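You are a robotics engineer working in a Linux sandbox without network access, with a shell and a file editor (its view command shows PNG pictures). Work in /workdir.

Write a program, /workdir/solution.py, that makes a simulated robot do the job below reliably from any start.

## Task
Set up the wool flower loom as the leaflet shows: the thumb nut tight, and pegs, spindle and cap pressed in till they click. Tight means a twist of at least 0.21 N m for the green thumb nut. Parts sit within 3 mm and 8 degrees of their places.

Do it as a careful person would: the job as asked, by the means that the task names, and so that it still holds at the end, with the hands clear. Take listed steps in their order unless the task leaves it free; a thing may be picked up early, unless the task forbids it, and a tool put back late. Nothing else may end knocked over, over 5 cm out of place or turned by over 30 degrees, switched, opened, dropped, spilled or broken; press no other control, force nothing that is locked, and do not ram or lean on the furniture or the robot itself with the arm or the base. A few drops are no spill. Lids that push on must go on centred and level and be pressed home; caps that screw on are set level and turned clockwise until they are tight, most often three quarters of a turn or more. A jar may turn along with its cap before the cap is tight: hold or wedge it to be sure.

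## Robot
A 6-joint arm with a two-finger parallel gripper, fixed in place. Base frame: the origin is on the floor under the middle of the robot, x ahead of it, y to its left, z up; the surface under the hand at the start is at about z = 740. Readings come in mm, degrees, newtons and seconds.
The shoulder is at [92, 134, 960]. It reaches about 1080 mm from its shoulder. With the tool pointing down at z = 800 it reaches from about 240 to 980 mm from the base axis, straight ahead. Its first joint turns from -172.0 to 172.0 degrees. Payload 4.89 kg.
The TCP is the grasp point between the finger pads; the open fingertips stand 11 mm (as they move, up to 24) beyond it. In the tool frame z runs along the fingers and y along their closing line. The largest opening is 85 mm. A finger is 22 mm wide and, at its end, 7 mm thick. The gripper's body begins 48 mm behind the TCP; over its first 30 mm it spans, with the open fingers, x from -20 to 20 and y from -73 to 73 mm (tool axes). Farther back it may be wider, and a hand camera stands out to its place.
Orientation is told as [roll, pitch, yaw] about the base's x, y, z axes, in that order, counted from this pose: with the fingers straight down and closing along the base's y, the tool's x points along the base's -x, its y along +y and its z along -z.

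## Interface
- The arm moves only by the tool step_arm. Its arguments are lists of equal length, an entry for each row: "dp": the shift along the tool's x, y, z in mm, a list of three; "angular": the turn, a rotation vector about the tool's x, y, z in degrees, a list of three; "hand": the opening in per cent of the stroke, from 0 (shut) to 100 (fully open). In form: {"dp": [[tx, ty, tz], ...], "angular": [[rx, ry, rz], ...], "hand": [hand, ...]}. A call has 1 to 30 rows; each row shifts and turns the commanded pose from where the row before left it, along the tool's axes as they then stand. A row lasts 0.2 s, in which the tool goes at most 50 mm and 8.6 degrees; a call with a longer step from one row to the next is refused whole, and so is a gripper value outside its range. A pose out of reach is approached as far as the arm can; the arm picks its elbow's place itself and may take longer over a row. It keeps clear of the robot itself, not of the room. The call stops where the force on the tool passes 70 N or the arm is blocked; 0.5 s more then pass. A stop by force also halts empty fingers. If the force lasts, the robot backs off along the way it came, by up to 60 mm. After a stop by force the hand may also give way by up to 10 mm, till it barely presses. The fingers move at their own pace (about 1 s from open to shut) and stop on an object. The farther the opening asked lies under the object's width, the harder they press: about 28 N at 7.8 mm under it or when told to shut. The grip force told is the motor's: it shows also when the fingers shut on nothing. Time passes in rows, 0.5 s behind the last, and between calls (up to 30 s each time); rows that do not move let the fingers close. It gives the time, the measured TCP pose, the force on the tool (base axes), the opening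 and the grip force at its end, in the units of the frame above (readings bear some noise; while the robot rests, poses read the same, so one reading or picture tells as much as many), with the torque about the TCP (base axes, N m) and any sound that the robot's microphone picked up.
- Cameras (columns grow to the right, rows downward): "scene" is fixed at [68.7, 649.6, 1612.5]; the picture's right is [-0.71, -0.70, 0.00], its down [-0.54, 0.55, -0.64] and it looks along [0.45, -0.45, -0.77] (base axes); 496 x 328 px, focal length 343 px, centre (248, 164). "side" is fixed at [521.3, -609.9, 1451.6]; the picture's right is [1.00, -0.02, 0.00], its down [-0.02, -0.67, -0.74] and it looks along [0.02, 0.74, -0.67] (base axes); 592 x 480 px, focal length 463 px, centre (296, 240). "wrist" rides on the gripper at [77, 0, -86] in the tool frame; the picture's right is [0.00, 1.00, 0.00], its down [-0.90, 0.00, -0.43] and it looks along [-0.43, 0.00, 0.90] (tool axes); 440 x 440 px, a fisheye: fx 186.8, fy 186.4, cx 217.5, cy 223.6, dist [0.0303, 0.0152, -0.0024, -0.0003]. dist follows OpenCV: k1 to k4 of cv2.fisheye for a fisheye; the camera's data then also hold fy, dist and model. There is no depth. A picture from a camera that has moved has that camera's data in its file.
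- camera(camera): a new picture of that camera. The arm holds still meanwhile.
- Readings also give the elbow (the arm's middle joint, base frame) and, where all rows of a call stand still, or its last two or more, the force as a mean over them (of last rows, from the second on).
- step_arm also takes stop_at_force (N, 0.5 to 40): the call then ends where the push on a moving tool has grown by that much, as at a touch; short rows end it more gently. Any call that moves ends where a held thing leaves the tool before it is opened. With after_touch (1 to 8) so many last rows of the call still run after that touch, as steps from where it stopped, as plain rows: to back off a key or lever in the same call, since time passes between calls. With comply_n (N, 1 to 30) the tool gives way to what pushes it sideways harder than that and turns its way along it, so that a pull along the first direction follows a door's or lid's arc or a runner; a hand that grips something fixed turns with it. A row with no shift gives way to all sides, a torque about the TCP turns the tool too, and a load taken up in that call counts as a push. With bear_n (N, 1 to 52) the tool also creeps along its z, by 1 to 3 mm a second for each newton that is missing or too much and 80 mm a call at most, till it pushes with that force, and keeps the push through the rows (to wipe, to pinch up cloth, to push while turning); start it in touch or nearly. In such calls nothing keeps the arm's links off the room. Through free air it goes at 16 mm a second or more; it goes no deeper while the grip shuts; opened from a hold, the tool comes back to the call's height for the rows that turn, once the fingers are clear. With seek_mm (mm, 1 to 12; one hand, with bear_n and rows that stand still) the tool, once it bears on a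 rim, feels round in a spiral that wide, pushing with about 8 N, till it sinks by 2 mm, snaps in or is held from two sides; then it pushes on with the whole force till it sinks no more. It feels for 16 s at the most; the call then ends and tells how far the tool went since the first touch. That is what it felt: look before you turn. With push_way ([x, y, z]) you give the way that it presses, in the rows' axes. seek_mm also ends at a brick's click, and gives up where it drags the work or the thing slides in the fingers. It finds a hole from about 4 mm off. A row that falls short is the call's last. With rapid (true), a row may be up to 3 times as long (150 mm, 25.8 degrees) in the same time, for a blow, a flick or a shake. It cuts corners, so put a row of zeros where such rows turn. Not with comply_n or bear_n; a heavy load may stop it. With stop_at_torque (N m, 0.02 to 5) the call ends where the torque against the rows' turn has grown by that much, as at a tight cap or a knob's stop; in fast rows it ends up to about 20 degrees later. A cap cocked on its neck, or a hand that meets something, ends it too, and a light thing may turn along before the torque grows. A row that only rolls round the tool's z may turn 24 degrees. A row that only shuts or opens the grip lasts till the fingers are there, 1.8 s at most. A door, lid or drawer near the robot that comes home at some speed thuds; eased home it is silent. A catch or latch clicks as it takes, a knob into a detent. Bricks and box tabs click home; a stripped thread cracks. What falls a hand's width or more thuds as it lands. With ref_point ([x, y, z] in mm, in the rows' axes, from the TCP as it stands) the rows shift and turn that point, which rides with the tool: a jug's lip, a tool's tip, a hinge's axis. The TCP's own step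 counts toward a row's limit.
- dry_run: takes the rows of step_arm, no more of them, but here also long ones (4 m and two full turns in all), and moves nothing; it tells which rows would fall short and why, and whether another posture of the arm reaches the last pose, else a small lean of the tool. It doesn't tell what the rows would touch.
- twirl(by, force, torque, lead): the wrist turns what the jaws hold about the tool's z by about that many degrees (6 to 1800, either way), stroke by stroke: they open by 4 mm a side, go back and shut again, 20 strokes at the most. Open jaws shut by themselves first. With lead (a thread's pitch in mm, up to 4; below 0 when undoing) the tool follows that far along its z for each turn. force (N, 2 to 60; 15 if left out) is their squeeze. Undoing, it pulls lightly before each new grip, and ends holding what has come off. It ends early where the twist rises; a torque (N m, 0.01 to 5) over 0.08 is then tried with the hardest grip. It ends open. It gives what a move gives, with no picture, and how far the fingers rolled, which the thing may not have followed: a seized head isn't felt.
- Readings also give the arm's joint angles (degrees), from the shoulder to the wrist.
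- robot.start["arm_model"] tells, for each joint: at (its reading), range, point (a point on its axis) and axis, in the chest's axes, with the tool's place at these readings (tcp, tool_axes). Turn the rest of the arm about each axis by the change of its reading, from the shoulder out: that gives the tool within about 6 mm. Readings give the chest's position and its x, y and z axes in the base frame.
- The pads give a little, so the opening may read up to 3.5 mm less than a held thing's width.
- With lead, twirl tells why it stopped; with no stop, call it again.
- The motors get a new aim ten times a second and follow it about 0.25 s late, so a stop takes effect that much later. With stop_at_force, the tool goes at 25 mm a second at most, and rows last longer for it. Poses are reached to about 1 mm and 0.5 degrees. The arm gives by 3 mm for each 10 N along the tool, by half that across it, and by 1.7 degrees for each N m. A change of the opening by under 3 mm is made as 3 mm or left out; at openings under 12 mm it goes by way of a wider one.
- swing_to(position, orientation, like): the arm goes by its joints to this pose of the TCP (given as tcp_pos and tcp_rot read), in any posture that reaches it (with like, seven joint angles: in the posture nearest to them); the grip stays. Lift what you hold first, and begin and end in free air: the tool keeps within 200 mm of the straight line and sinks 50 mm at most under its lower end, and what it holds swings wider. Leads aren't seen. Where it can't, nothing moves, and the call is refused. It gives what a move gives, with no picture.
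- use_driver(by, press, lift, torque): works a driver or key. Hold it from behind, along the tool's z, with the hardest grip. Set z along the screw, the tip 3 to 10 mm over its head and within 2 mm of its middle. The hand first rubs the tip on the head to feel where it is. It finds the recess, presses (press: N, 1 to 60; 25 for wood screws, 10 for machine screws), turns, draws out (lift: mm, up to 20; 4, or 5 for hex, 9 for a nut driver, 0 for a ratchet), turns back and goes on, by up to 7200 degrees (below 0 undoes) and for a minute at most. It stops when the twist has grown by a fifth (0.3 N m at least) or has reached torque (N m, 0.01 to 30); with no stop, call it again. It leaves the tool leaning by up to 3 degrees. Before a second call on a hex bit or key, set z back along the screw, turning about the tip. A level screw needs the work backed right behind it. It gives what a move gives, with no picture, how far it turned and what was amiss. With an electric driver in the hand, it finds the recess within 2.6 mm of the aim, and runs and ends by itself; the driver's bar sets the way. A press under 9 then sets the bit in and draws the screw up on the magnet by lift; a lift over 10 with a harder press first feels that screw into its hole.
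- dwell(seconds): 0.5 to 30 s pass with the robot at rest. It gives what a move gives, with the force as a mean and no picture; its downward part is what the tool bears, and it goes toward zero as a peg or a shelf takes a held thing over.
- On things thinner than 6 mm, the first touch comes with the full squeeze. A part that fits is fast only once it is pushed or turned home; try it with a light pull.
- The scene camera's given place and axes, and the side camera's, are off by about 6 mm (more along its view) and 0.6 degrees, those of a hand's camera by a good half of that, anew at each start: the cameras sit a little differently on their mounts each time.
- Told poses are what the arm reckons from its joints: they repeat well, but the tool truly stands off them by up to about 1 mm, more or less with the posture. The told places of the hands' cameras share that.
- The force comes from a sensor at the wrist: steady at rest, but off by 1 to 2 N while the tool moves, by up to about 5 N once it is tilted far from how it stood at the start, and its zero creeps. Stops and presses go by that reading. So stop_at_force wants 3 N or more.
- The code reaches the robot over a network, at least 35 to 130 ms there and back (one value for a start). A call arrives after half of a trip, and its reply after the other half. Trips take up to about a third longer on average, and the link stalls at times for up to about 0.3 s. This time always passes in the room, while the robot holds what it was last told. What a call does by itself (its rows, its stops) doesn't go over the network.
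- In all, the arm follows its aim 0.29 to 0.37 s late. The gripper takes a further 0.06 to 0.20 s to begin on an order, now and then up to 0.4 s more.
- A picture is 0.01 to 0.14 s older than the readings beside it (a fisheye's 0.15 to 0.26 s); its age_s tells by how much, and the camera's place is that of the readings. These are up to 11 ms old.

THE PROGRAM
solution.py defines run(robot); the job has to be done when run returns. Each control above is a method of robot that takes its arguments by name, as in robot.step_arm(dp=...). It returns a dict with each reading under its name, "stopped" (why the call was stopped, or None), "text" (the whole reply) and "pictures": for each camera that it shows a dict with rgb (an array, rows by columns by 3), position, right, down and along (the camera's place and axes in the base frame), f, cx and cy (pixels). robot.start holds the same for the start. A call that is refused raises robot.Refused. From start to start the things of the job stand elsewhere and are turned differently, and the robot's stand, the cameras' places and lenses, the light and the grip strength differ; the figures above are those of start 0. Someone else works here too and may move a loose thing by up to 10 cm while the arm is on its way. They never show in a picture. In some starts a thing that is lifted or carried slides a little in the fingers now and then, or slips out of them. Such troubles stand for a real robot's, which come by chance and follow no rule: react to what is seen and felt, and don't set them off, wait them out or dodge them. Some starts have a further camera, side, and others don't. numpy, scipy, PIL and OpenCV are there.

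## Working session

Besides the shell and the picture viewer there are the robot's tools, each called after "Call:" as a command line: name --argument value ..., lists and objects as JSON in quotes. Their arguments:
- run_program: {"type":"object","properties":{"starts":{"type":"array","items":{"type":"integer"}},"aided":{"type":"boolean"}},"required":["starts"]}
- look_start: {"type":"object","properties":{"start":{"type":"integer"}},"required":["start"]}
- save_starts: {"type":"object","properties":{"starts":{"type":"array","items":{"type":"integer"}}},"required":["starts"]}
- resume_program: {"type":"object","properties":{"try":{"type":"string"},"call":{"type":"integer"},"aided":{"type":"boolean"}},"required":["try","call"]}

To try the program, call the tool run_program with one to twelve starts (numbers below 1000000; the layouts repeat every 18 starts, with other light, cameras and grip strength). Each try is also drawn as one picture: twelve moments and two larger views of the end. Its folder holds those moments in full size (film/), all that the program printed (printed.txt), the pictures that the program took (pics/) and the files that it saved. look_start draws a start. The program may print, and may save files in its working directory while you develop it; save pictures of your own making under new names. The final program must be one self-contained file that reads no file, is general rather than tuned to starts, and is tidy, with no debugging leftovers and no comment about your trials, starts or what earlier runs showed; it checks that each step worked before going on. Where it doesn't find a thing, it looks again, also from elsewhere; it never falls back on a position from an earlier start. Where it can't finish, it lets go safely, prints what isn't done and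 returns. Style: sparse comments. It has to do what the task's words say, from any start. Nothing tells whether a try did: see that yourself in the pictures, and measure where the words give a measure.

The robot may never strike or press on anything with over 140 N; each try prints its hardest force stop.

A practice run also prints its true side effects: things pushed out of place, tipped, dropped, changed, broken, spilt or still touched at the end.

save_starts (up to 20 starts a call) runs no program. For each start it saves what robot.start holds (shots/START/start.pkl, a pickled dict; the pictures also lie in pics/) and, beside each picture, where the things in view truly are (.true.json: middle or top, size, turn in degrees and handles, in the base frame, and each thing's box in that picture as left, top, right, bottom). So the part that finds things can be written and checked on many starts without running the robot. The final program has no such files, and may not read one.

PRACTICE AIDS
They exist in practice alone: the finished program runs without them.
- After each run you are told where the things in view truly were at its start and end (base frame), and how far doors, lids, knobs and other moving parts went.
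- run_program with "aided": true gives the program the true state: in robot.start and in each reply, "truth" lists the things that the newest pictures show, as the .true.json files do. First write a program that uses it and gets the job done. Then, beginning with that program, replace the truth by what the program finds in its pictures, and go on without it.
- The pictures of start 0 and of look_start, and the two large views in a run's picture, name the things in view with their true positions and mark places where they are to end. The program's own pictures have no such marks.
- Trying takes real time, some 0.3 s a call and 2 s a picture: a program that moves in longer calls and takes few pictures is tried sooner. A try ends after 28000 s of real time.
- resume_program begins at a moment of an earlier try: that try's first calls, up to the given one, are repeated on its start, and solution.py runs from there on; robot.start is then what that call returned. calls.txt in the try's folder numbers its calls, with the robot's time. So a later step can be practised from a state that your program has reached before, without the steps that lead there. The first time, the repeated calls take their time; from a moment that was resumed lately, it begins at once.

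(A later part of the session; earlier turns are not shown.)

```bash
cd /workdir && sed -n 420,900p solution.py
```

```text
    for start in starts + [starts[0].flipped()]:
        def posed(*x):
            return start.moved(x[:3], Rotation.from_rotvec(np.radians(x[3:])).as_matrix(), length / 2)

        for _ in range(2):
            start = posed(*fit_outline(sights, lambda *x: posed(*x).shape(), np.zeros(6), [0.8] * 3 + [100 / length] * 3)[0])
        fits.append((overlap(sights, start.shape()) - 0.008 * min(abs(ground.gap(start.surface(), 0)), 8), start))
    return max(fits, key=lambda fit: fit[0])[::-1]


def dark_spot(view, near, radius, search):
    """The middle of a hole in a light surface, or None."""
    patch = Patch(view, near, search + radius + 5, 0.4)
    light = patch.take(view.light)
    off = np.linalg.norm(patch.points - near, axis=-1)
    spot = patch.point(np.unravel_index(np.argmin(np.where(off < search, blur(light, radius * 1.2), 1e9)), off.shape))
    for _ in range(3):
        off = np.linalg.norm(patch.points - spot, axis=-1)
        round_it = (off > radius + 1.5) & (off < radius + 4)
        ground, darkest = np.median(light[round_it]), light[off < radius].min()
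        if darkest > 0.5 * ground or patch.clear[off < radius + 3].min() < 1 \
                or np.percentile(light[round_it], 5) < 0.6 * ground:
            return None
        weight = np.clip(2 * (ground - light) / (ground - darkest) - 0.5, 0, 1) * (off < radius + 2)
        spot = np.tensordot(weight, patch.points, 2) / weight.sum()
    return spot


def colour_spot(view, colour, ground, near, radius, hole=0.0, normal=UP):
    """The middle of a round mark on a ground of another colour, or None."""
    patch = Patch(view, near, radius + 9, 0.4, normal)
    way = np.subtract(COLOURS[colour], COLOURS[ground])
    tint = patch.take(((view.chroma - view.table_colour - COLOURS[ground]) @ way / (way @ way)).astype(np.float32))
    spot = np.asarray(near, float)
    for _ in range(5):
        off = np.linalg.norm(patch.points - spot, axis=-1)
        mark = (off > hole) & (off < radius - 1.2)
        low, high = np.median(tint[(off > radius + 1.5) & (off < radius + 4)]), np.percentile(tint[mark], 75)
        if high - low < 0.2 or patch.clear[off < radius + 1].min() < 0.5:
            return None
        seen = np.clip(2 * (tint - low) / (high - low) - 0.5, 0, 1)
        weight = np.maximum(seen, off < hole) * (off < radius + 3)
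        spot = np.tensordot(weight, patch.points, 2) / weight.sum()
        if apart(spot, near) > 7:
            return None
    return spot if np.percentile(seen[mark], 10) > 0.4 else None


def fit_rings(view, disc, slack):
    """The disc's pose from its coloured rings; slack is how far it may be off in x, y, z and about them."""
    def posed(x):
        return disc.moved(x[:3], Rotation.from_rotvec(np.radians(x[3:])).as_matrix(), DISC_THICK)

    def misfit(x):
        errors = [(view.project(posed(x).ring(radius, angle)) - pixel) / 0.3 for radius, angle, pixel in marks]
        return np.concatenate(errors + [x / slack])

    x = np.zeros(6)
    for _ in range(4):
        spots = [(radius, angle, colour_spot(view, colour, 'grey', posed(x).ring(radius, angle), 9, 6, posed(x).axis))
                 for colour, radius, angle in RINGS]
        marks = [(radius, angle, view.project(spot)) for radius, angle, spot in spots if spot is not None]
        if len(marks) < 3:
            return None
        x = least_squares(misfit, x, loss='soft_l1').x
    return posed(x) if np.median(np.abs(misfit(x)[:-6])) < 2 else None


def find_disc(view, near, search, axis=UP, tilt=0.01):
    """Tries all turns of the ring pattern round near; the dark index hole picks one of the four that fit."""
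    face = near + DISC_THICK * axis
    patch = Patch(view, face, search + 72, 1.5, axis)
    colours = {c: patch.share(c) * patch.clear for c in ('orange', 'yellow')}
    allowed = np.linalg.norm(patch.points - face, axis=-1) <= search
    best, disc = 0.3, None
    for yaw in range(0, 90, 3):
        score, guess = 0, Part('disc', near, axis, turn(axis, yaw) @ patch.axes[0])
        for colour, seen in colours.items():
            kernel = patch.draw([circle(guess.ring(r, a), axis, 9) for c, r, a in RINGS if c == colour])
            score = score + cv2.filter2D(seen, -1, kernel / (2 * kernel.sum() + 1), borderType=cv2.BORDER_CONSTANT) * allowed
        if score.max() > best:
            best, disc = score.max(), guess.moved(patch.point(np.unravel_index(np.argmax(score), score.shape)) - face)
    disc = disc and fit_rings(view, disc, [5, 5, tilt, tilt, tilt, 5])
    if disc is None:
        return None
    darkness = []
    for angle in range(0, 360, 90):
        spot = Patch(view, disc.ring(INDEX_RADIUS, angle), 4, 0.5)
        hidden = spot.draw(disc.shape()[1:]).mean() > 0.3 or spot.clear.min() < 0.5
        light = spot.take(view.light)
        darkness.append(0 if hidden else 1 - np.percentile(light, 25) / np.percentile(patch.take(view.light), 90))
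    order = np.argsort(darkness)
    if darkness[order[-1]] < darkness[order[-2]] + 0.15 or darkness[order[-1]] < 0.6:
        return None
    return disc.moved(0, turn(disc.axis, 90 * order[-1]))


def part_share(view, kind):
    if kind == 'bobbin':
        return np.clip(view.share('wood') + view.share('orange') + view.share('red'), 0, 1)
    return view.share(COLOUR_OF[kind])


def lit_share(view, kind, boards):
    """A part's colour together with the pale highlights on it."""
    share = part_share(view, kind)
    if kind in ('spindle', 'bobbin'):
        return share
    own = np.array(COLOURS[COLOUR_OF[kind]])
    tinge = (view.chroma - view.table_colour) @ own / (own @ own)
    others = sum(view.share(colour) for colour in {'yellow', 'orange'} - {kind}) + grow(view.cover(boards), 1)
    return np.maximum(share, np.clip(4 * tinge - 1, 0, 1) * grow(share > 0.5, 4) - others).astype(np.float32)


def fallen_share(view, kind, boards):
    """Against the wooden boards a bobbin shows by its wool, and the spindle by being redder."""
    if kind == 'bobbin':
        wool = np.clip((view.chroma[..., 0] - view.table_colour[0] - 0.48) / 0.12, 0, 1) * (1 - view.share('red'))
        return np.clip(wool + view.share('wood') * (1 - grow(view.cover(boards), 2)), 0, 1).astype(np.float32)
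    share = view.share(COLOUR_OF[kind])
    for piece in boards if kind == 'spindle' else ():
        top = (grow(1 - view.cover([np.repeat(piece[1::2], 2, 0)]), 2) == 0) & (share * view.clear > 0.5)
        if top.any():
            red, lit = blur(view.chroma[..., 0], 0.7), view.light > 0.35 * np.median(view.light[top])
            redder = np.clip((red - np.median(red[top]) - 0.03) / 0.05, 0, 1) * lit
            share = (share * np.where(top, redder, 1 - grow(view.cover([piece]), 2))).astype(np.float32)
    return share


def silhouette(patch, share, weight):
    """Where a part shows, its edge halfway between its own colour and that round it."""
    core = (patch.take(share) * weight > 0.5).astype(np.float32)
    rim, chroma = grow(core, 2.5 / patch.step), patch.take(patch.view.chroma)
    outside = grow(rim, 3) > rim
    if not core.any() or not outside.any():
        return core
    ground = np.median(chroma[outside], 0)
    way = np.median(chroma[core > 0], 0) - ground
    return np.maximum(core, rim * np.clip(2 * (chroma - ground) @ way / (way @ way + 1e-3) - 0.5, 0, 1)).astype(np.float32)


def offset_of(view, part, hiding=()):
    """How far a part shows from where it is reckoned to be, and how well it matches there."""
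    patch = Patch(view, part.at(part.length / 2), part.length / 2 + 45, 0.5, None)
    weight = patch.clear * (1 - patch.draw(hiding))
    score = match_map(patch.draw(part.shape(), 2), patch.take(part_share(view, part.kind)), weight)
    cells = np.moveaxis(np.indices(score.shape), 0, -1) - np.array(score.shape) // 2
    off = np.linalg.norm(cells, axis=-1) * patch.step
    best = np.unravel_index(np.argmax(np.where(off < 25, score - 0.012 * off, -9)), score.shape)
    return cells[best] * patch.step, score[best]


class Pose:
    """A place of the TCP with the closing line level."""

    def __init__(self, p, yaw, lean=0.0, R=None):
        self.p, self.yaw, self.lean = np.array(p, float), float(yaw), float(lean)
        self.R = tool_axes(yaw, lean) if R is None else R

    def shifted(self, by):
        return Pose(self.p + by, self.yaw, self.lean)

    def lifted(self, z):
        return Pose(at_height(self.p, z), self.yaw, self.lean)

    def towards(self, other, share):
        return Pose(*(a + share * (b - a) for a, b in ((self.p, other.p), (self.yaw, other.yaw), (self.lean, other.lean))))

    def world(self, local):
        return np.asarray(local, float) @ self.R.T + self.p

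    def local(self, point):
        return (np.asarray(point, float) - self.p) @ self.R


def pose_with(local, point, yaw, lean=0.0):
    """The pose that brings a point of the tool to a point of the room."""
    return Pose(point - tool_axes(yaw, lean) @ local, yaw, lean)


class Kinematics:
    def __init__(self, start):
        model = start['arm_model']
        point, axis = np.array(model['point']), np.array(model['axis'])
        side = axis[1]

        def span(a, b):
            return np.linalg.norm(np.cross(b - a, side))

        self.shoulder = np.array(start['chest position']) + at_height(point[0], point[1][2])
        centre = point[6] - axis[6] * ((point[6] - point[5]) @ axis[6])
        self.offset = (centre - point[0]) @ side
        self.upper, self.fore, self.wrist = span(point[1], point[3]), span(point[3], point[4]), span(point[5], centre)
        self.hand = np.linalg.norm(np.array(model['tcp']) - centre)

    def pan(self, pose):
        w = pose.p - self.hand * pose.R[:, 2] - self.shoulder
        return bearing(w) - np.degrees(np.arcsin(min(1.0, self.offset / np.hypot(w[0], w[1]))))

    def unwound(self, pose):
        """The same pose, its yaw counted so that the last joint stays in its range."""
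        pan = self.pan(pose)
        return Pose(pose.p, pan + wrap(pose.yaw - pan), pose.lean)

    def solve(self, pose):
        """(degrees to spare in the joints, points on the wrist); the first is negative out of reach."""
        pan, z = self.pan(pose), pose.R[:, 2]
        out, side = heading(pan), heading(pan + 90)
        centre = pose.p - self.hand * z
        link = unit(np.cross(side, z) + 1e-9)
        elbow_end = centre + self.wrist * link
        reach = np.hypot((elbow_end - self.shoulder) @ out, elbow_end[2] - self.shoulder[2])
        cosine = (reach ** 2 - self.upper ** 2 - self.fore ** 2) / (2 * self.upper * self.fore)
        elbow = np.degrees(np.arccos(np.clip(cosine, -1, 1)))
        roll = np.degrees(np.arctan2(-link @ pose.R[:, 1], link @ pose.R[:, 0]))
        roll = pan - pose.yaw + wrap(roll - pan + pose.yaw)
        spare = min(elbow - 18, 142 - elbow, 168 - abs(roll), 68 - np.degrees(np.arcsin(min(1.0, abs(z @ side)))))
        return spare, np.array([elbow_end - side * k for k in (-15, 60, 135, 175)] + [centre])


class Arm:
    """Moves the hand and keeps track of the pose that it was last told."""

    def __init__(self, robot):
        self.robot = robot
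        self.kin = Kinematics(robot.start)
        self.hand = 100.0
        self.heard = ''
        self.read(robot.start)
        self.aim = self.pose

    def read(self, reply):
        self.reply = reply
        self.p = np.array(reply['tcp_pos'], float)
        R = Rotation.from_euler('xyz', reply['tcp_rot'], degrees=True).as_matrix() @ tool_axes(0)
        yaw = bearing(R[:, 1]) - 90
        guess = reply['joint angles'][0] - reply['joint angles'][-1]
        lean = np.degrees(np.arctan2(R[:, 2] @ heading(yaw), -R[2, 2]))
        self.pose = Pose(self.p, guess + wrap(yaw - guess), lean, R)
        self.force = np.array(reply['wrist_force'], float)
        self.opening, self.squeeze = reply['opening'], reply['finger_force']
        self.stopped = reply['stopped']
        self.heard += str(reply.get('heard') or '')
        return reply

    def resync(self):
        self.aim = self.pose

    def follow(self, poses, **options):
        """Runs one row for each pose; False if it was stopped on the way."""
        for first in range(0, len(poses), 30):
            p, R, dp, angular = self.aim.p, self.aim.R, [], []
            for pose in poses[first:first + 30]:
                dp.append((R.T @ (pose.p - p)).tolist())
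                angular.append(Rotation.from_matrix(R.T @ pose.R).as_rotvec(degrees=True).tolist())
                p, R = pose.p, pose.R
            begin = self.aim
            self.read(self.robot.step_arm(dp=dp, angular=angular, hand=[self.hand] * len(dp), **options))
            self.aim = pose
            if self.stopped or np.linalg.norm(self.p - pose.p) > 12:
                way = pose.p - begin.p
                share = (self.p - begin.p) @ way / (way @ way + 1e-9)
                self.aim = begin.towards(pose, share)
                if np.linalg.norm(self.aim.p - self.p) > 2.5 or angle_between(self.aim.R, self.pose.R) > 1.5:
                    self.resync()
                return False
        return True

    def move(self, *stations, step=40.0, turn_step=7.5, settle=0, **options):
        poses, here = [], self.aim
        for there in stations:
            size = max(np.linalg.norm(there.p - here.p) / step,
                       np.hypot(there.yaw - here.yaw, there.lean - here.lean) / turn_step)
            count = int(np.ceil(size)) + (1 if size > 2 else 0)
            shares = np.arange(1, count + 1) / max(count, 1)
            if size > 2:
                shares = (np.arange(1, count + 1) - 0.5) / (count - 1)
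                shares[-1] = 1
            poses += [here.towards(there, s) for s in shares]
            here = there
        done = self.follow(poses + [here] * max(settle, 0 if poses else 1), **options)
        if done and settle and not options:
            if np.linalg.norm(self.p - here.p) > 1.6 or angle_between(self.pose.R, here.R) > 1:
                self.resync()
                done = self.follow([here] * 3)
        return done

    def settle(self, goal):
        """Goes to a pose close by, making up for what the joints fall short."""
        self.move(goal, step=5, settle=2)
        error = goal.p - self.p
        if np.linalg.norm(error) > 0.5:
            self.follow([goal.shifted(0.7 * np.clip(error, -1.5, 1.5))] * 2)
        self.aim = self.aim.shifted(0.5 * (self.p - self.aim.p))

    def probe(self, by, force, step=1.0):
        """Moves in a line till the force rises; True at a touch."""
        count = int(np.ceil(np.linalg.norm(by) / step))
        poses = [self.aim.shifted(np.asarray(by) * (i + 1) / count) for i in range(count)]
        return not self.follow(poses, stop_at_force=force)

    def set_opening(self, width):
        self.hand = float(np.clip(width / 0.85, 0, 100))

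    def fingers(self, width):
        self.set_opening(width)
        self.follow([self.aim] * 3)


GRID_ORIGIN, GRID_SHAPE = np.array([200.0, -560.0]), (950, 1620)
# Small parts on the map: the height at which their outline lies, and their full height.
CLUTTER = {'yellow': (7, 16), 'orange': (7, 16), 'spindle': (9, 26), 'nut': (11, 17), 'cap': (10, 21)}
ROAM = 100
LABEL = {kind: i + 1 for i, kind in enumerate(CLUTTER)}


def cells_of(points):
    return np.clip(np.round(np.asarray(points)[..., :2] - GRID_ORIGIN).astype(int), 0, np.array(GRID_SHAPE) - 1)


def stamp(raster, points, value):
    hull = cv2.convexHull(np.round((points[:, 1::-1] - GRID_ORIGIN[::-1]) * 16).astype(np.int32))
    cv2.fillConvexPoly(raster, hull, float(value), cv2.LINE_8, 4)


def white_share(view):
    table = np.median(view.light[(view.share('table') > 0.9) & (view.clear > 0)])
    return view.share('grey') * np.clip(view.light / table * 4 - 2.2, 0, 1).astype(np.float32)


def flat_disc(radius, z):
    return lambda x, y, yaw: [circle(np.array([x, y, z]), UP, radius)]


def holes_in_view(view, name, pose):
    """A board's holes that the view looks steeply into."""
    holes = [(GUIDE_HOLE, 5.8), (SPINDLE_HOLE, 4.4)] if name == 'base' else [(xy, 4.0) for xy in BLOCK_HOLES]
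    holes = [(xy, radius, on_board(pose, xy)) for xy, radius in holes]
    return [h for h in holes if unit(view.eye - h[2])[2] > 0.72 and Patch(view, h[2], 8, 2).clear.min() > 0.9]


def holes_seen(view, name, pose, search):
    spots = [(xy, dark_spot(view, place, radius, search)) for xy, radius, place in holes_in_view(view, name, pose)]
    return [(xy, spot) for xy, spot in spots if spot is not None]


class Room:
    """Where things were last seen."""

    def __init__(self):
        self.table = 740.0
        self.base = self.block = self.leaflet = None
        self.big = {}
        self.fitted = []
        self.labels = np.zeros(GRID_SHAPE, np.uint8)
        self.top = None

    def boards(self):
        return [board(pose, size)[0] for pose, size in ((self.base, BASE_SIZE), (self.block, BLOCK_SIZE)) if pose is not None]

    def solids(self, without=()):
        """All that is known by its shape."""
        pieces = [] if 'boards' in without else self.boards()
        if self.base is not None:
            for xy, radius, height in ((BOLT, 4, BOLT_HEIGHT), (BOLT + INDEX_RADIUS * heading(INDEX_ANGLE)[:2], 3, 13)):
                pieces.append(np.vstack([circle(on_board(self.base, xy, z), UP, radius) for z in (0, height)]))
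        for part in list(self.big.values()) + self.fitted:
            if part.kind not in without:
                pieces += part.shape()
        return pieces

    def floor(self, place):
        """The height of the level surface at a place."""
        discs = [part.shape()[0] for part in self.fitted if part.kind == 'disc']
        tops = [piece[:, 2].max() for piece in self.boards() + discs
                if cv2.pointPolygonTest(cv2.convexHull(piece[:, :2].astype(np.float32)), (float(place[0]), float(place[1])), False) > 0]
        return max(tops, default=self.table)

    def look_alikes(self, kind, without=()):
        """Known things that show in this kind's colour."""
        if kind in ('spindle', 'bobbin'):
            return self.solids([kind, *without]) + self.leaflet_pieces()
        pieces = self.solids(['boards', 'disc'] + ['guide'] * (kind == 'guide')) + self.leaflet_pieces()
        for part in list(self.big.values()) + self.fitted:
            if part.kind == 'disc' and part not in self.fitted:
                pieces += part.shape()
            elif part.kind == 'disc':
                pieces += part.shape()[1:] + [circle(part.ring(r, a), UP, 10) for _, r, a in RINGS]
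        return pieces

    def add(self, part):
        if part.kind in LABEL:
            self.labels[self.footprint(part.shape(), 0)] = LABEL[part.kind]
        else:
            self.big[part.kind] = part

    def remove(self, part):
        self.big.pop(part.kind, None)
        self.labels[self.footprint(part.shape(), 3)] = 0
        if part.kind not in PEGS:
            self.labels[self.labels == LABEL.get(part.kind, 0)] = 0

    def shift_up(self, by):
        self.table += by
        for pose in (self.base, self.block, self.leaflet):
            if pose is not None:
                pose[2] += by

    def leaflet_pieces(self):
        if self.leaflet is None:
            return []
        half = LEAFLET_WIDTH / 2 + 10
        steps = [box((depth - 6, LEAFLET_DEPTH), (-half, half), (0, min(2 * depth + 30, LEAFLET_HEIGHT)))
                 for depth in range(0, 135, 15)]
        return [s @ turn(UP, self.leaflet[3]).T + self.leaflet[:3] for s in steps]

    def roaming(self):
        """The room that tall loose parts may have been moved into unseen."""
        return [np.vstack([circle(part.at(s), UP, ROAM + np.ptp(part.shape()[0][:, 0]) / 2) for s in (0, part.length)])
                for part in self.big.values()]

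    def relief(self, without=(), extra=(), clutter=True):
        """Heights of all that stands on the table, less some loose parts."""
        heights = np.zeros(GRID_SHAPE, np.float32)
        gone = [part.kind for part in without if part.kind not in PEGS]
        for piece in sorted([*self.solids(gone), *self.leaflet_pieces(), *extra], key=lambda p: p[:, 2].max()):
            stamp(heights, piece, piece[:, 2].max() - self.table)
        tops = [0] + [top * (clutter and kind not in gone) for kind, (_, top) in CLUTTER.items()]
        small = np.array(tops, np.float32)[self.labels]
        for part in without:
            small[self.footprint(part.shape(), 3.5)] = 0
        return Relief(np.maximum(heights, small), self.table)

    @staticmethod
    def footprint(pieces, margin):
        mask = np.zeros(GRID_SHAPE, np.float32)
        for piece in pieces:
            stamp(mask, piece, 1)
        return grow(mask, margin) > 0

    def spots(self, kind):
        """Places where something of this part's colour lies, the likeliest first."""
        count, _, stats, middles = cv2.connectedComponentsWithStats((self.labels == LABEL[kind]).astype(np.uint8))
        order = sorted(range(1, count), key=lambda i: -stats[i, cv2.CC_STAT_AREA])
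        return [at_height(middles[i, ::-1] + GRID_ORIGIN, self.table) for i in order if stats[i, cv2.CC_STAT_AREA] > 45]

    def mosaic(self, views, image, z, hiding=()):
        """One level picture of the table from several views."""
        total = seen = 0
        for view in views:
            patch = Patch(view, [680, 250, z], (360, 720), 2.5)
            weight = patch.clear * unit(view.eye - patch.points)[..., 2] ** 8 * (1 - grow(patch.draw(hiding), 4))
            total, seen = total + weight, seen + weight * patch.take(image(view))
        return patch, (seen / (total + 1e-9)).astype(np.float32), (total > 0.002).astype(np.float32)

    def find_board(self, name, views):
        size = BASE_SIZE if name == 'base' else BLOCK_SIZE
        z = self.table + size[2]
        setattr(self, name, None)
        patch, wood, known = self.mosaic(views, lambda v: v.share('wood'), z, self.leaflet_pieces())
        taken = grow(patch.draw([b[1::2] for b in self.boards()]), 4)
        score, x, y, yaw = best_match(patch, lambda x, y, a: board([x, y, z, a], (*size[:2], 0)),
                                      range(-90, 90, 3), wood * (1 - taken), known)
        if score > 0.45:
            setattr(self, name, np.array([x, y, z, yaw]))
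            self.fit_board(name, sorted(views, key=lambda v: apart(v.eye, (x, y)))[:2])
            ways = [getattr(self, name), getattr(self, name) + [0, 0, 0, 180]]
            setattr(self, name, max(ways, key=lambda p: sum(len(holes_seen(v, name, p, 14)) for v in views)))

    def track_block(self, view):
        """Renews the loose block's pose from its holes; False if it should be in view and is not there."""
        if self.block is None:
            return True
        seen = holes_seen(view, 'block', self.block, 9)
        if len(seen) < 4:
            return len(seen) > 1 or len(holes_in_view(view, 'block', self.block)) < 6

        def misfit(x):
            return np.concatenate([(on_board([x[0], x[1], 0, x[2]], xy) - spot)[:2] for xy, spot in seen])

        self.block[[0, 1, 3]] = least_squares(misfit, self.block[[0, 1, 3]], loss='soft_l1').x
```

```bash
cd /workdir && sed -n 900,1330p solution.py
```

```text
        self.block[[0, 1, 3]] = least_squares(misfit, self.block[[0, 1, 3]], loss='soft_l1').x
        return True

    def read_survey(self, views):
        self.labels[:] = 0
        patch, green, known = self.mosaic(views, lambda v: v.share('table'), self.table)
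        green = cv2.morphologyEx((green * known > 0.7).astype(np.uint8), cv2.MORPH_OPEN, disk(6)) > 0
        self.top = self.footprint([patch.points[green]], 0) | (False if self.top is None else self.top)
        self.find_leaflet(views)
        if self.base is None:
            self.block = None
            self.find_board('base', views)
        self.find_board('block', views)
        if self.block is not None:
            self.track_block(min(views, key=lambda v: apart(v.eye, self.block)))
        mounted = [part.kind for part in self.fitted]
        for kind, image, radius, height, least in (('disc', white_share, 66, DISC_THICK, 0.15),
                                                   ('bobbin', lambda v: part_share(v, 'bobbin'), 23, 60, 0.3),
                                                   ('guide', lambda v: v.share('blue'), 7, 68, 0.0)):
            self.big.pop(kind, None)
            if kind not in mounted:
                patch, seen, known = self.mosaic(views, image, self.table + height, self.leaflet_pieces())
                allowed = ~self.footprint(self.leaflet_pieces() + (self.boards() if kind == 'bobbin' else []), 1)
                allowed &= ndimage.minimum_filter(self.top, 2 * radius)
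                if kind == 'bobbin' and 'disc' in self.big:
                    allowed &= ~self.footprint(self.big['disc'].shape(), 1)
                score, x, y, _ = best_match(patch, flat_disc(radius, self.table + height), [0], seen, known,
                                            allowed[tuple(np.moveaxis(cells_of(patch.points), -1, 0))])
                if score > least:
                    foot = [x, y, self.table + GUIDE_IN_BLOCK * (kind == 'guide')]
                    self.big[kind] = Part(kind, foot, UP, heading(self.guide_yaw()))
        nearest = np.zeros(GRID_SHAPE, np.float32)
        for view in views:
            self.read_clutter(view, 1.25, nearest)

    def guide_yaw(self):
        return 90.0 if self.block is None else self.block[3] + 90

    def find_leaflet(self, views):
        """Finds its lower edge: a white strip with the table in front of it and at both ends."""
        patch, white, known = self.mosaic(views, white_share, self.table)
        green = self.mosaic(views, lambda v: v.share('table'), self.table)[1]
        half, best = LEAFLET_WIDTH / 2, 2.0
        across, along = 2.5 * np.mgrid[-80:81, -100:101]
        for yaw in range(-36, 37, 2):
            c, s, _ = heading(yaw)
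            depth, side = c * across + s * along, np.abs(c * along - s * across)
            zones = ((white, 0, 20, 0, half), (green, -30, -5, 0, half), (green, -5, 15, half + 8, half + 35))
            kernels = [(depth > a) & (depth < b) & (side >= low) & (side < high) for _, a, b, low, high in zones]
            score = sum(cv2.filter2D(zone[0] * known, -1, (k / k.sum()).astype(np.float32)) for zone, k in zip(zones, kernels))
            cell = np.unravel_index(np.argmax(score), score.shape)
            if score[cell] > best:
                best, self.leaflet = score[cell], np.array([*patch.point(cell), yaw])

    def fit_board(self, name, views):
        """Fits a board's outline from its last pose."""
        pose, size = getattr(self, name), BASE_SIZE if name == 'base' else BLOCK_SIZE
        other = [b for b in self.boards() if apart(b.mean(0), pose) > 1] + self.solids(['boards'])
        sights = []
        for view in views:
            patch = Patch(view, pose[:3], np.hypot(*size[:2]) / 2 + 15, 1.5)
            parts = sum(patch.share(c) for c in ('orange', 'yellow', 'red', 'blue'))
            steep = unit(view.eye - patch.points)[..., 2] > 0.5
            weight = patch.clear * steep * (1 - np.clip(grow(patch.draw(other) + parts, 2), 0, 1))
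            sights.append((patch, patch.share('wood'), weight))
        (x, y, yaw), _ = fit_outline(sights, lambda x, y, a: board([x, y, pose[2], a], size), pose[[0, 1, 3]], (1.2, 1.2, 0.8), 0.5)
        setattr(self, name, np.array([x, y, pose[2], yaw]))

    def read_clutter(self, view, cone, nearest=None):
        """Renews the map of small parts where the view looks down steeply enough."""
        radius = cone * (view.eye[2] - self.table)
        middle = np.round(view.eye[:2])
        found, sure = 0, None
        for kind, (level, _) in CLUTTER.items():
            patch = Patch(view, at_height(middle, self.table + level), radius, 1.0)
            hidden = grow(patch.draw(self.solids() + self.leaflet_pieces()), 1 + radius / 70 if kind == 'spindle' else 1) > 0
            mask = (patch.share(COLOUR_OF[kind]) > 0.5) & (patch.clear > 0.9)
            if kind == 'spindle':
                mask = cv2.morphologyEx((mask & ~hidden & (grow(found > 0, 2) == 0)).astype(np.uint8), cv2.MORPH_OPEN, disk(2.5)) > 0
            else:
                mask &= grow(patch.draw(self.look_alikes(kind)), 1 + radius / 100) == 0
                mask = cv2.morphologyEx(mask.astype(np.uint8), cv2.MORPH_OPEN, disk(1.5)) > 0
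            found = np.where(mask, LABEL[kind], found)
            sure = ~hidden & (patch.clear > 0.9) if sure is None else sure
        steep = unit(view.eye - patch.points)[..., 2]
        cells = tuple(np.moveaxis(cells_of(patch.points), -1, 0))
        renew = (sure | (found > 0)) & (steep > 1 / np.hypot(1, cone))
        if nearest is not None:
            renew &= steep > nearest[cells]
            nearest[cells] = np.where(renew, steep, nearest[cells])
        self.labels[cells] = np.where(renew & self.top[cells], found, self.labels[cells])


class Relief:
    """Heights above the table, for checking what the hand would touch."""

    def __init__(self, heights, table):
        self.table = table
        self.grown = {0: heights}

    def under(self, points, margin):
        if margin not in self.grown:
            kernel = disk(margin) if margin < 7 else np.ones((2 * margin + 1,) * 2, np.uint8)
            self.grown[margin] = cv2.dilate(self.grown[0], kernel)
        cells = cells_of(points)
        return self.grown[margin][cells[..., 0], cells[..., 1]]

    def gap(self, points, margin, ground=True):
        """The least height of the points above what lies within margin of them."""
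        under = self.under(points, margin)
        gaps = points[:, 2] - self.table - under
        return float(np.min(gaps if ground else gaps[under > 0], initial=1e3))


SURVEY_HEIGHT = 215
WRIST_SKIN = np.vstack([skin(piece, 12) for piece in WRIST_PIECES])


@lru_cache(maxsize=200)
def hand_skin(*openings):
    """Points on the fingers and on the gripper's body, at all these openings."""
    return (np.vstack([skin(piece, 3) for opening in openings for piece in finger_pieces(opening)]),
            np.vstack([skin(piece, 6) for opening in openings for piece in body_pieces(opening)]))


class Worker:
    """Getting about the table and looking at it."""

    def __init__(self, robot):
        self.robot = robot
        self.arm = Arm(robot)
        self.room = Room()
        self.mount = np.zeros(6)
        self.table_colour = None
        self.load = np.zeros((0, 3))

    def snap(self):
        picture = self.robot.camera(camera='wrist')['pictures']['wrist']
        return View(picture, self.mount, self.arm.pose, self.arm.opening, self.table_colour)

    def fits(self, pose, opening, relief, margin, air=0.0, strain=0.0):
        """Whether the arm reaches the pose with the fingers margin away from things, and all of it air above them."""
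        spare, wrist = self.arm.kin.solve(pose)
        if spare < -strain:
            return False
        fingers, body = hand_skin(*np.round(np.atleast_1d(opening)))
        wide = max(margin, 4)
        return (relief.gap(pose.world(fingers), margin, air > 0) > max(air, 1)
                and relief.gap(pose.world(body), wide) > max(air, 3)
                and relief.gap(pose.world(WRIST_SKIN), wide + 4) > max(air, 6)
                and relief.gap(wrist, 50) > 60)

    def open_way(self, stations, relief, air):
        now = self.arm.opening
        told = now if len(self.load) else self.arm.hand * 0.85
        openings = np.linspace(told, now, 1 + int((abs(told - now) + 38) / 43))
        for a, b in zip(stations, stations[1:]):
            count = int(max(np.linalg.norm(b.p - a.p) / 15, abs(b.yaw - a.yaw) / 6, abs(b.lean - a.lean) / 6)) + 1
            for i in range(count + 1):
                pose = a.towards(b, i / count)
                if not self.fits(pose, openings, relief, 12, air, 4) or relief.gap(pose.world(self.load), 12) < air:
                    return False
        return True

    def plan(self, here, goal, relief, air):
        """The lowest free way across, or None."""
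        middle = here.towards(goal, 0.5)
        radius = np.hypot(*middle.p[:2])
        inner = Pose(middle.p * np.clip(radius, 560, 780) / radius, middle.yaw)
        ways = [[here, goal], [here, inner, goal], [here, Pose(inner.p, here.yaw), Pose(inner.p, goal.yaw), goal]]
        for z in np.arange(min(here.p[2], goal.p[2]), max(here.p[2], goal.p[2], self.room.table + 330) + 12, 12):
            for way in ways:
                way = [s.lifted(max(z, s.p[2]) if s is here or s is goal else z) for s in way]
                if self.open_way(way, relief, air):
                    return way
        return None

    def travel(self, goal, air=15, extra=()):
        """Goes up, across and down to the goal."""
        arm, room = self.arm, self.room
        here, goal = arm.aim, arm.kin.unwound(goal)
        way = apart(here.p, goal.p) > 40 and self.plan(here, goal, room.relief(extra=[*extra, *room.roaming()]), air)
        way = way or self.plan(here, goal, room.relief(extra=extra), air)
        if not way:
            raise Failed('no free way for the arm')
        step, turn_step = (25, 6) if len(self.load) else (45, 8)
        if not arm.move(way[0], *way, way[-1], goal, step=step, turn_step=turn_step, settle=2):
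            raise Failed('the arm was stopped on its way: %s' % arm.stopped)

    def vantage(self, point, height, yaw=None):
        """A free pose with the camera above the point, or as nearly so as the arm reaches."""
        relief, out = self.room.relief(), bearing(point)
        wish = self.arm.aim.yaw if yaw is None else yaw
        for back, lean, rise in ((0, 0, 0), (0, 0, 30), (0, 20, 20), (50, 20, 20), (100, 25, 20), (160, 30, 30), (0, 0, 120),
                                 (110, 0, 20), (160, 0, 20), (220, 30, 30), (300, 35, 30), (400, 35, 60), (300, 0, 120)):
            yaws = sorted(out + np.arange(-150, 151, 30), key=lambda a: abs(a - wish)) if lean == 0 else [out]
            for a in yaws:
                eye = at_height(point, self.room.table + height + rise) - back * heading(out)
                pose = self.arm.kin.unwound(pose_with(CAMERA, eye, a, lean))
                if self.fits(pose, 85, relief, 12, 16) and self.fits(pose, (45, 5), relief, 12, 5) \
                        and self.arm.kin.solve(pose.shifted(50 * UP))[0] > 0:
                    return pose
        raise Failed('no place to look from')

    def survey(self, again):
        """Looks over the whole table; each repeat looks from other places."""
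        dx, dy, yaw = [(0, 0, -90), (-110, 110, 90), (60, -70, -90), (-60, 40, 0)][again % 4]
        places = [np.array([640.0 + dx, y + dy]) for y in range(-260, 621, 220)]
        self.arm.set_opening(85)
        views = []
        for place in places if self.arm.p[1] < 200 else places[::-1]:
            place *= min(1.0, 900 / np.hypot(*place))
            self.travel(Pose(at_height(place, self.room.table + SURVEY_HEIGHT), yaw), air=40)
            views.append(self.snap())
        if self.table_colour is None:
            self.table_colour = np.median([v.table_colour for v in views], 0)
        self.room.read_survey(views)
        return views

    def calibrate(self):
        """Finds how the camera truly sits on the hand, and the boards' exact poses, from their holes."""
        room = self.room
        names = ['base'] + ['block'] * (room.block is not None)
        aim = on_board(room.base, (-10, -100))
        out = self.arm.kin.pan(Pose(aim, 0))
        views = []
        self.arm.set_opening(0)
        for yaw, lean, height in ((0, 25, 180), (0, -30, 160), (90, 25, 180), (150, 0, 175), (60, 0, 175),
                                  (-30, 0, 175), (-120, 0, 175), (-90, 25, 180), (-90, -30, 160)):
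            eye = aim + height * UP - height * np.tan(np.radians(lean + (8 if lean else 0))) * heading(out + yaw)
            for rise in range(0, 100, 15):
                pose = pose_with(CAMERA, eye + rise * UP, out + yaw, lean)
                if self.fits(pose, 85, room.relief(), 12, 16):
                    self.travel(pose)
                    views.append(self.snap())
                    break
        self.adjust(views, names)

    def adjust(self, views, names):
        room = self.room
        x = np.concatenate([self.mount, [0]] + [getattr(room, name)[[0, 1, 3]] for name in names])

        def poses(x):
            return [np.array([a, b, getattr(room, name)[2] + x[6], yaw]) for name, (a, b, yaw) in zip(names, x[7:].reshape(-1, 3))]

        def misfit(x):
            for view in views:
                view.place(x[:6])
            boards = poses(x)
            errors = [(view.project(on_board(boards[k], xy)) - pixel) / 0.25 for view, k, xy, pixel in marks]
            return np.concatenate(errors + [x[:7] / [4, 4, 4, 0.5, 0.5, 0.5, 1.5], (x[7:] - first) / 30])

        first = x[7:].copy()
        for search in (13, 4):
            marks = [(view, k, xy, view.project(spot)) for view in views for k, pose in enumerate(poses(x))
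                     for xy, spot in holes_seen(view, names[k], pose, search)]
            if sum(k == 0 for _, k, _, _ in marks) < 8:
                raise Failed("the base's holes are not found")
            x = least_squares(misfit, x, loss='soft_l1').x
            misfit(x)
        self.mount = x[:6]
        for name, pose in zip(names, poses(x)):
            getattr(room, name)[[0, 1, 3]] = pose[[0, 1, 3]]


class Finder(Worker):
    """Finding the loose parts."""

    surveys, view, doubted, fallen = 0, None, None, frozenset()
    nut_top = UP  # its two faces look alike, so this is kept track of

    def look_round(self):
        self.surveys += 1
        return self.survey(self.surveys - 1)

    def look(self, point, height=150, yaw=None):
        self.arm.set_opening(85)
        self.travel(self.vantage(point, height, yaw))
        view = self.snap()
        if not self.room.track_block(view):
            self.look_round()
            self.travel(self.vantage(point, height, yaw))
            view = self.snap()
        self.room.read_clutter(view, 0.85)
        self.view = view
        return view

    def locate(self, kind, near=None):
        """A loose part of this kind, seen from close above."""
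        room = self.room
        for again in range(5):
            if again == 2:
                self.fallen |= {kind}
            tried = []
            for _ in range(6):
                if kind in CLUTTER:
                    places = room.spots(kind)
                else:
                    places = [room.big[kind].foot] if kind in room.big else []
                if kind in self.fallen:
                    places += [spot_of_holes(room.base)] + ([] if room.block is None else [room.block[:3]])
                places = [p for p in ([] if near is None else [near]) + places if all(apart(p, q) > 20 for q in tried)]
                if not places:
                    break
                place = at_height(places[0], room.table)
                view = self.look(place, 230 if kind in self.fallen else 150 if kind in CLUTTER else 190)
                part = self.inspect(view, kind, place) if kind in self.fallen else self.find(view, kind, place)
                if part is None:
                    tried.append(places[0])
                    continue
                near = part.at(part.length / 2)
                room.add(part)
                if apart(near, place) < 25 or kind in self.fallen:
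                    return part
            self.look_round()
            near = None
        raise Failed('the %s is not found' % kind)

    def find(self, view, kind, near):
        for search in (22, 110):
            if kind == 'disc':
                part = find_disc(view, near, search)
            elif kind == 'guide':
                part = self.find_guide(view, near, search)
            else:
                part = self.find_round(view, kind, near, search)
            if part is not None:
                return part
        return None

    def find_round(self, view, kind, near, search, besides=()):
        """The part of this kind whose outline fits best within search of near, or None."""
        room, floor = self.room, self.room.floor(near)
        others, share = room.look_alikes(kind) + list(besides), lit_share(view, kind, room.boards())

        def sight(middle, half, step):
            patch = Patch(view, at_height(middle, floor + (50 if kind == 'bobbin' else CLUTTER[kind][0])), half, step)
            return patch, patch.take(share), patch.clear * (grow(patch.draw(others), 1 / step) == 0)

        def part(x, y, yaw=0.0):
            return lying(kind, x, y, yaw, floor) if kind in LYING else Part(kind, [x, y, floor])

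        def shape(*values):
            return part(*values).shape()

        x = near
        for radius in (search, 20, 20):  # the later rounds free a match from the rim of the first
            patch, seen, weight = sight(x, radius + 55, 1.0)
            allowed = np.linalg.norm(patch.points[..., :2] - x[:2], axis=-1) <= radius
            score, *x = best_match(patch, shape, range(0, 360, 10) if kind in LYING else [0], seen, weight, allowed)
            if score < 0.1:
                return None
        x, floor = x if kind in LYING else x[:2], room.floor(x)
        x, agrees = fit_outline([sight(x, PROFILE[kind][-1][0] / 2 + 22, 0.5)], shape, x, (0.5, 0.5, 1.0)[:len(x)])
        return part(*x) if agrees > 0.52 else None

    def find_guide(self, view, near, search):
        """The guide, standing in the peg block."""
        def shape(x, y, yaw):
            return guide_shape(np.array([x, y, self.room.table + GUIDE_IN_BLOCK]), UP, heading(yaw))

        def sight(middle, half, step):
            patch = Patch(view, at_height(middle, self.room.table + 62), half, step)
            return patch, patch.share('blue'), patch.clear

        patch, seen, weight = sight(near, search + 40, 1.0)
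        allowed = np.linalg.norm(patch.points[..., :2] - near[:2], axis=-1) <= search
        score, *x = best_match(patch, shape, range(0, 180, 10), seen, weight, allowed)
        if score < 0.1:
            return None
        (x, y, yaw), agrees = fit_outline([sight(x, 35, 0.4)], shape, x, (0.4, 0.4, 1.0))
        return Part('guide', [x, y, self.room.table + GUIDE_IN_BLOCK], UP, heading(yaw)) if agrees > 0.6 else None

    def blob(self, view, kind, near):
        """Where the nearest thing of a fallen part's colour shows, or None."""
        patch = Patch(view, at_height(near, self.room.floor(near) + 10), 170, 1.0)
        mask = (patch.take(fallen_share(view, kind, self.room.boards())) > 0.5) & (patch.clear > 0.9)
        mask &= grow(patch.draw(self.room.look_alikes(kind, ['boards'])), 3) == 0
        mask = cv2.morphologyEx(mask.astype(np.uint8), cv2.MORPH_OPEN, disk(2))
        _, _, stats, middles = cv2.connectedComponentsWithStats(mask)
        large = stats[:, cv2.CC_STAT_AREA] > (300 if kind in ('spindle', 'bobbin') else 110)
        return min((patch.point(m[::-1]) for m in middles[1:][large[1:]]), key=lambda spot: apart(spot, near), default=None)

    def look_aslant(self, kind, spot, side):
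        height, yaw = max(150, 115 + Part(kind, spot).length), bearing(spot) + side
        return self.look(spot - 0.63 * height * heading(yaw), self.room.floor(spot) - self.room.table + height, yaw)

    def inspect(self, view, kind, near):
        """A fallen part near a place, however it has come to lie; or None."""
        room = self.room
        if kind == 'disc':
            axes = [UP] + [unit(UP + 0.4 * heading(a)) for a in range(0, 360, 60)]
            discs = (find_disc(view, near + z * UP, 110, axis, 12) for axis in axes for z in range(0, 76, 15))
            return next(filter(None, discs), None)
        if self.blob(view, kind, near) is None:
            view = self.look_aslant(kind, near, 0)
        spot = self.blob(view, kind, near)
        if spot is None:
            return None
        ray = view.eye + np.outer((room.table + np.arange(4, 90, 2) - view.eye[2]) / (spot - view.eye)[2], spot - view.eye)
        wide = 115 if np.hypot(*spot[:2]) < 930 else 65
        views = [view] + [self.look_aslant(kind, spot, side) for side in (-wide, 0, wide)]
        shares = [fallen_share(v, kind, room.boards()) for v in views]
        filled = [[Patch(v, p, 12, 2, None).take(share).mean() for p in ray] for v, share in zip(views, shares)]
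        middle = ray[np.argmax(blur(np.sum(filled, 0, dtype=np.float32), 2))]
        ground, sights = room.relief([Part(kind, spot)], clutter=False), []
        for v, share in zip(views, shares):
            patch = Patch(v, middle, Part(kind, middle).length / 2 + 32, 0.8, None)
            hidden = np.any([ground.under(p, 0) + room.table > p[..., 2] + 2
                             for p in (patch.points + s * unit(v.eye - patch.points) for s in range(24, 90, 6))], 0)
            weight = patch.clear * ~hidden * (grow(patch.draw(room.look_alikes(kind, ['boards'])), 2) == 0)
            sights.append((Wool(patch, room.boards()) if kind == 'bobbin' else patch, silhouette(patch, share, weight), weight.astype(np.float32)))
        part, fit = fit_pose(sights, kind, middle, ground)
        if kind == 'nut' and part.axis @ (self.nut_top + 0.3 * UP) < 0:
            part = part.flipped()
        return self.settled(part) if fit > 0.4 else None

    def settled(self, part):
        """The part, put exactly into its normal rest if it is nearly so."""
        if part.kind == 'bobbin' and part.slope() < 0:
            part = part.flipped()
        middle, lowest = part.at(part.length / 2), part.surface()[:, 2].min()
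        floor = self.room.floor(middle)
        floor = floor if abs(lowest - floor) < 5 else max(lowest, self.room.table)
        if part.kind in LYING and abs(part.slope() - LYING[part.kind][0]) < 8 and floor != lowest:
            return lying(part.kind, *middle[:2], bearing(part.axis), floor)
        if part.kind not in LYING and part.slope() > 78:
            return Part(part.kind, at_height(middle, floor), UP, unit(at_height(part.across, 0)))
        return part.moved(min(floor - lowest, 1.5) * UP)

    def still_there(self, view, part):
```

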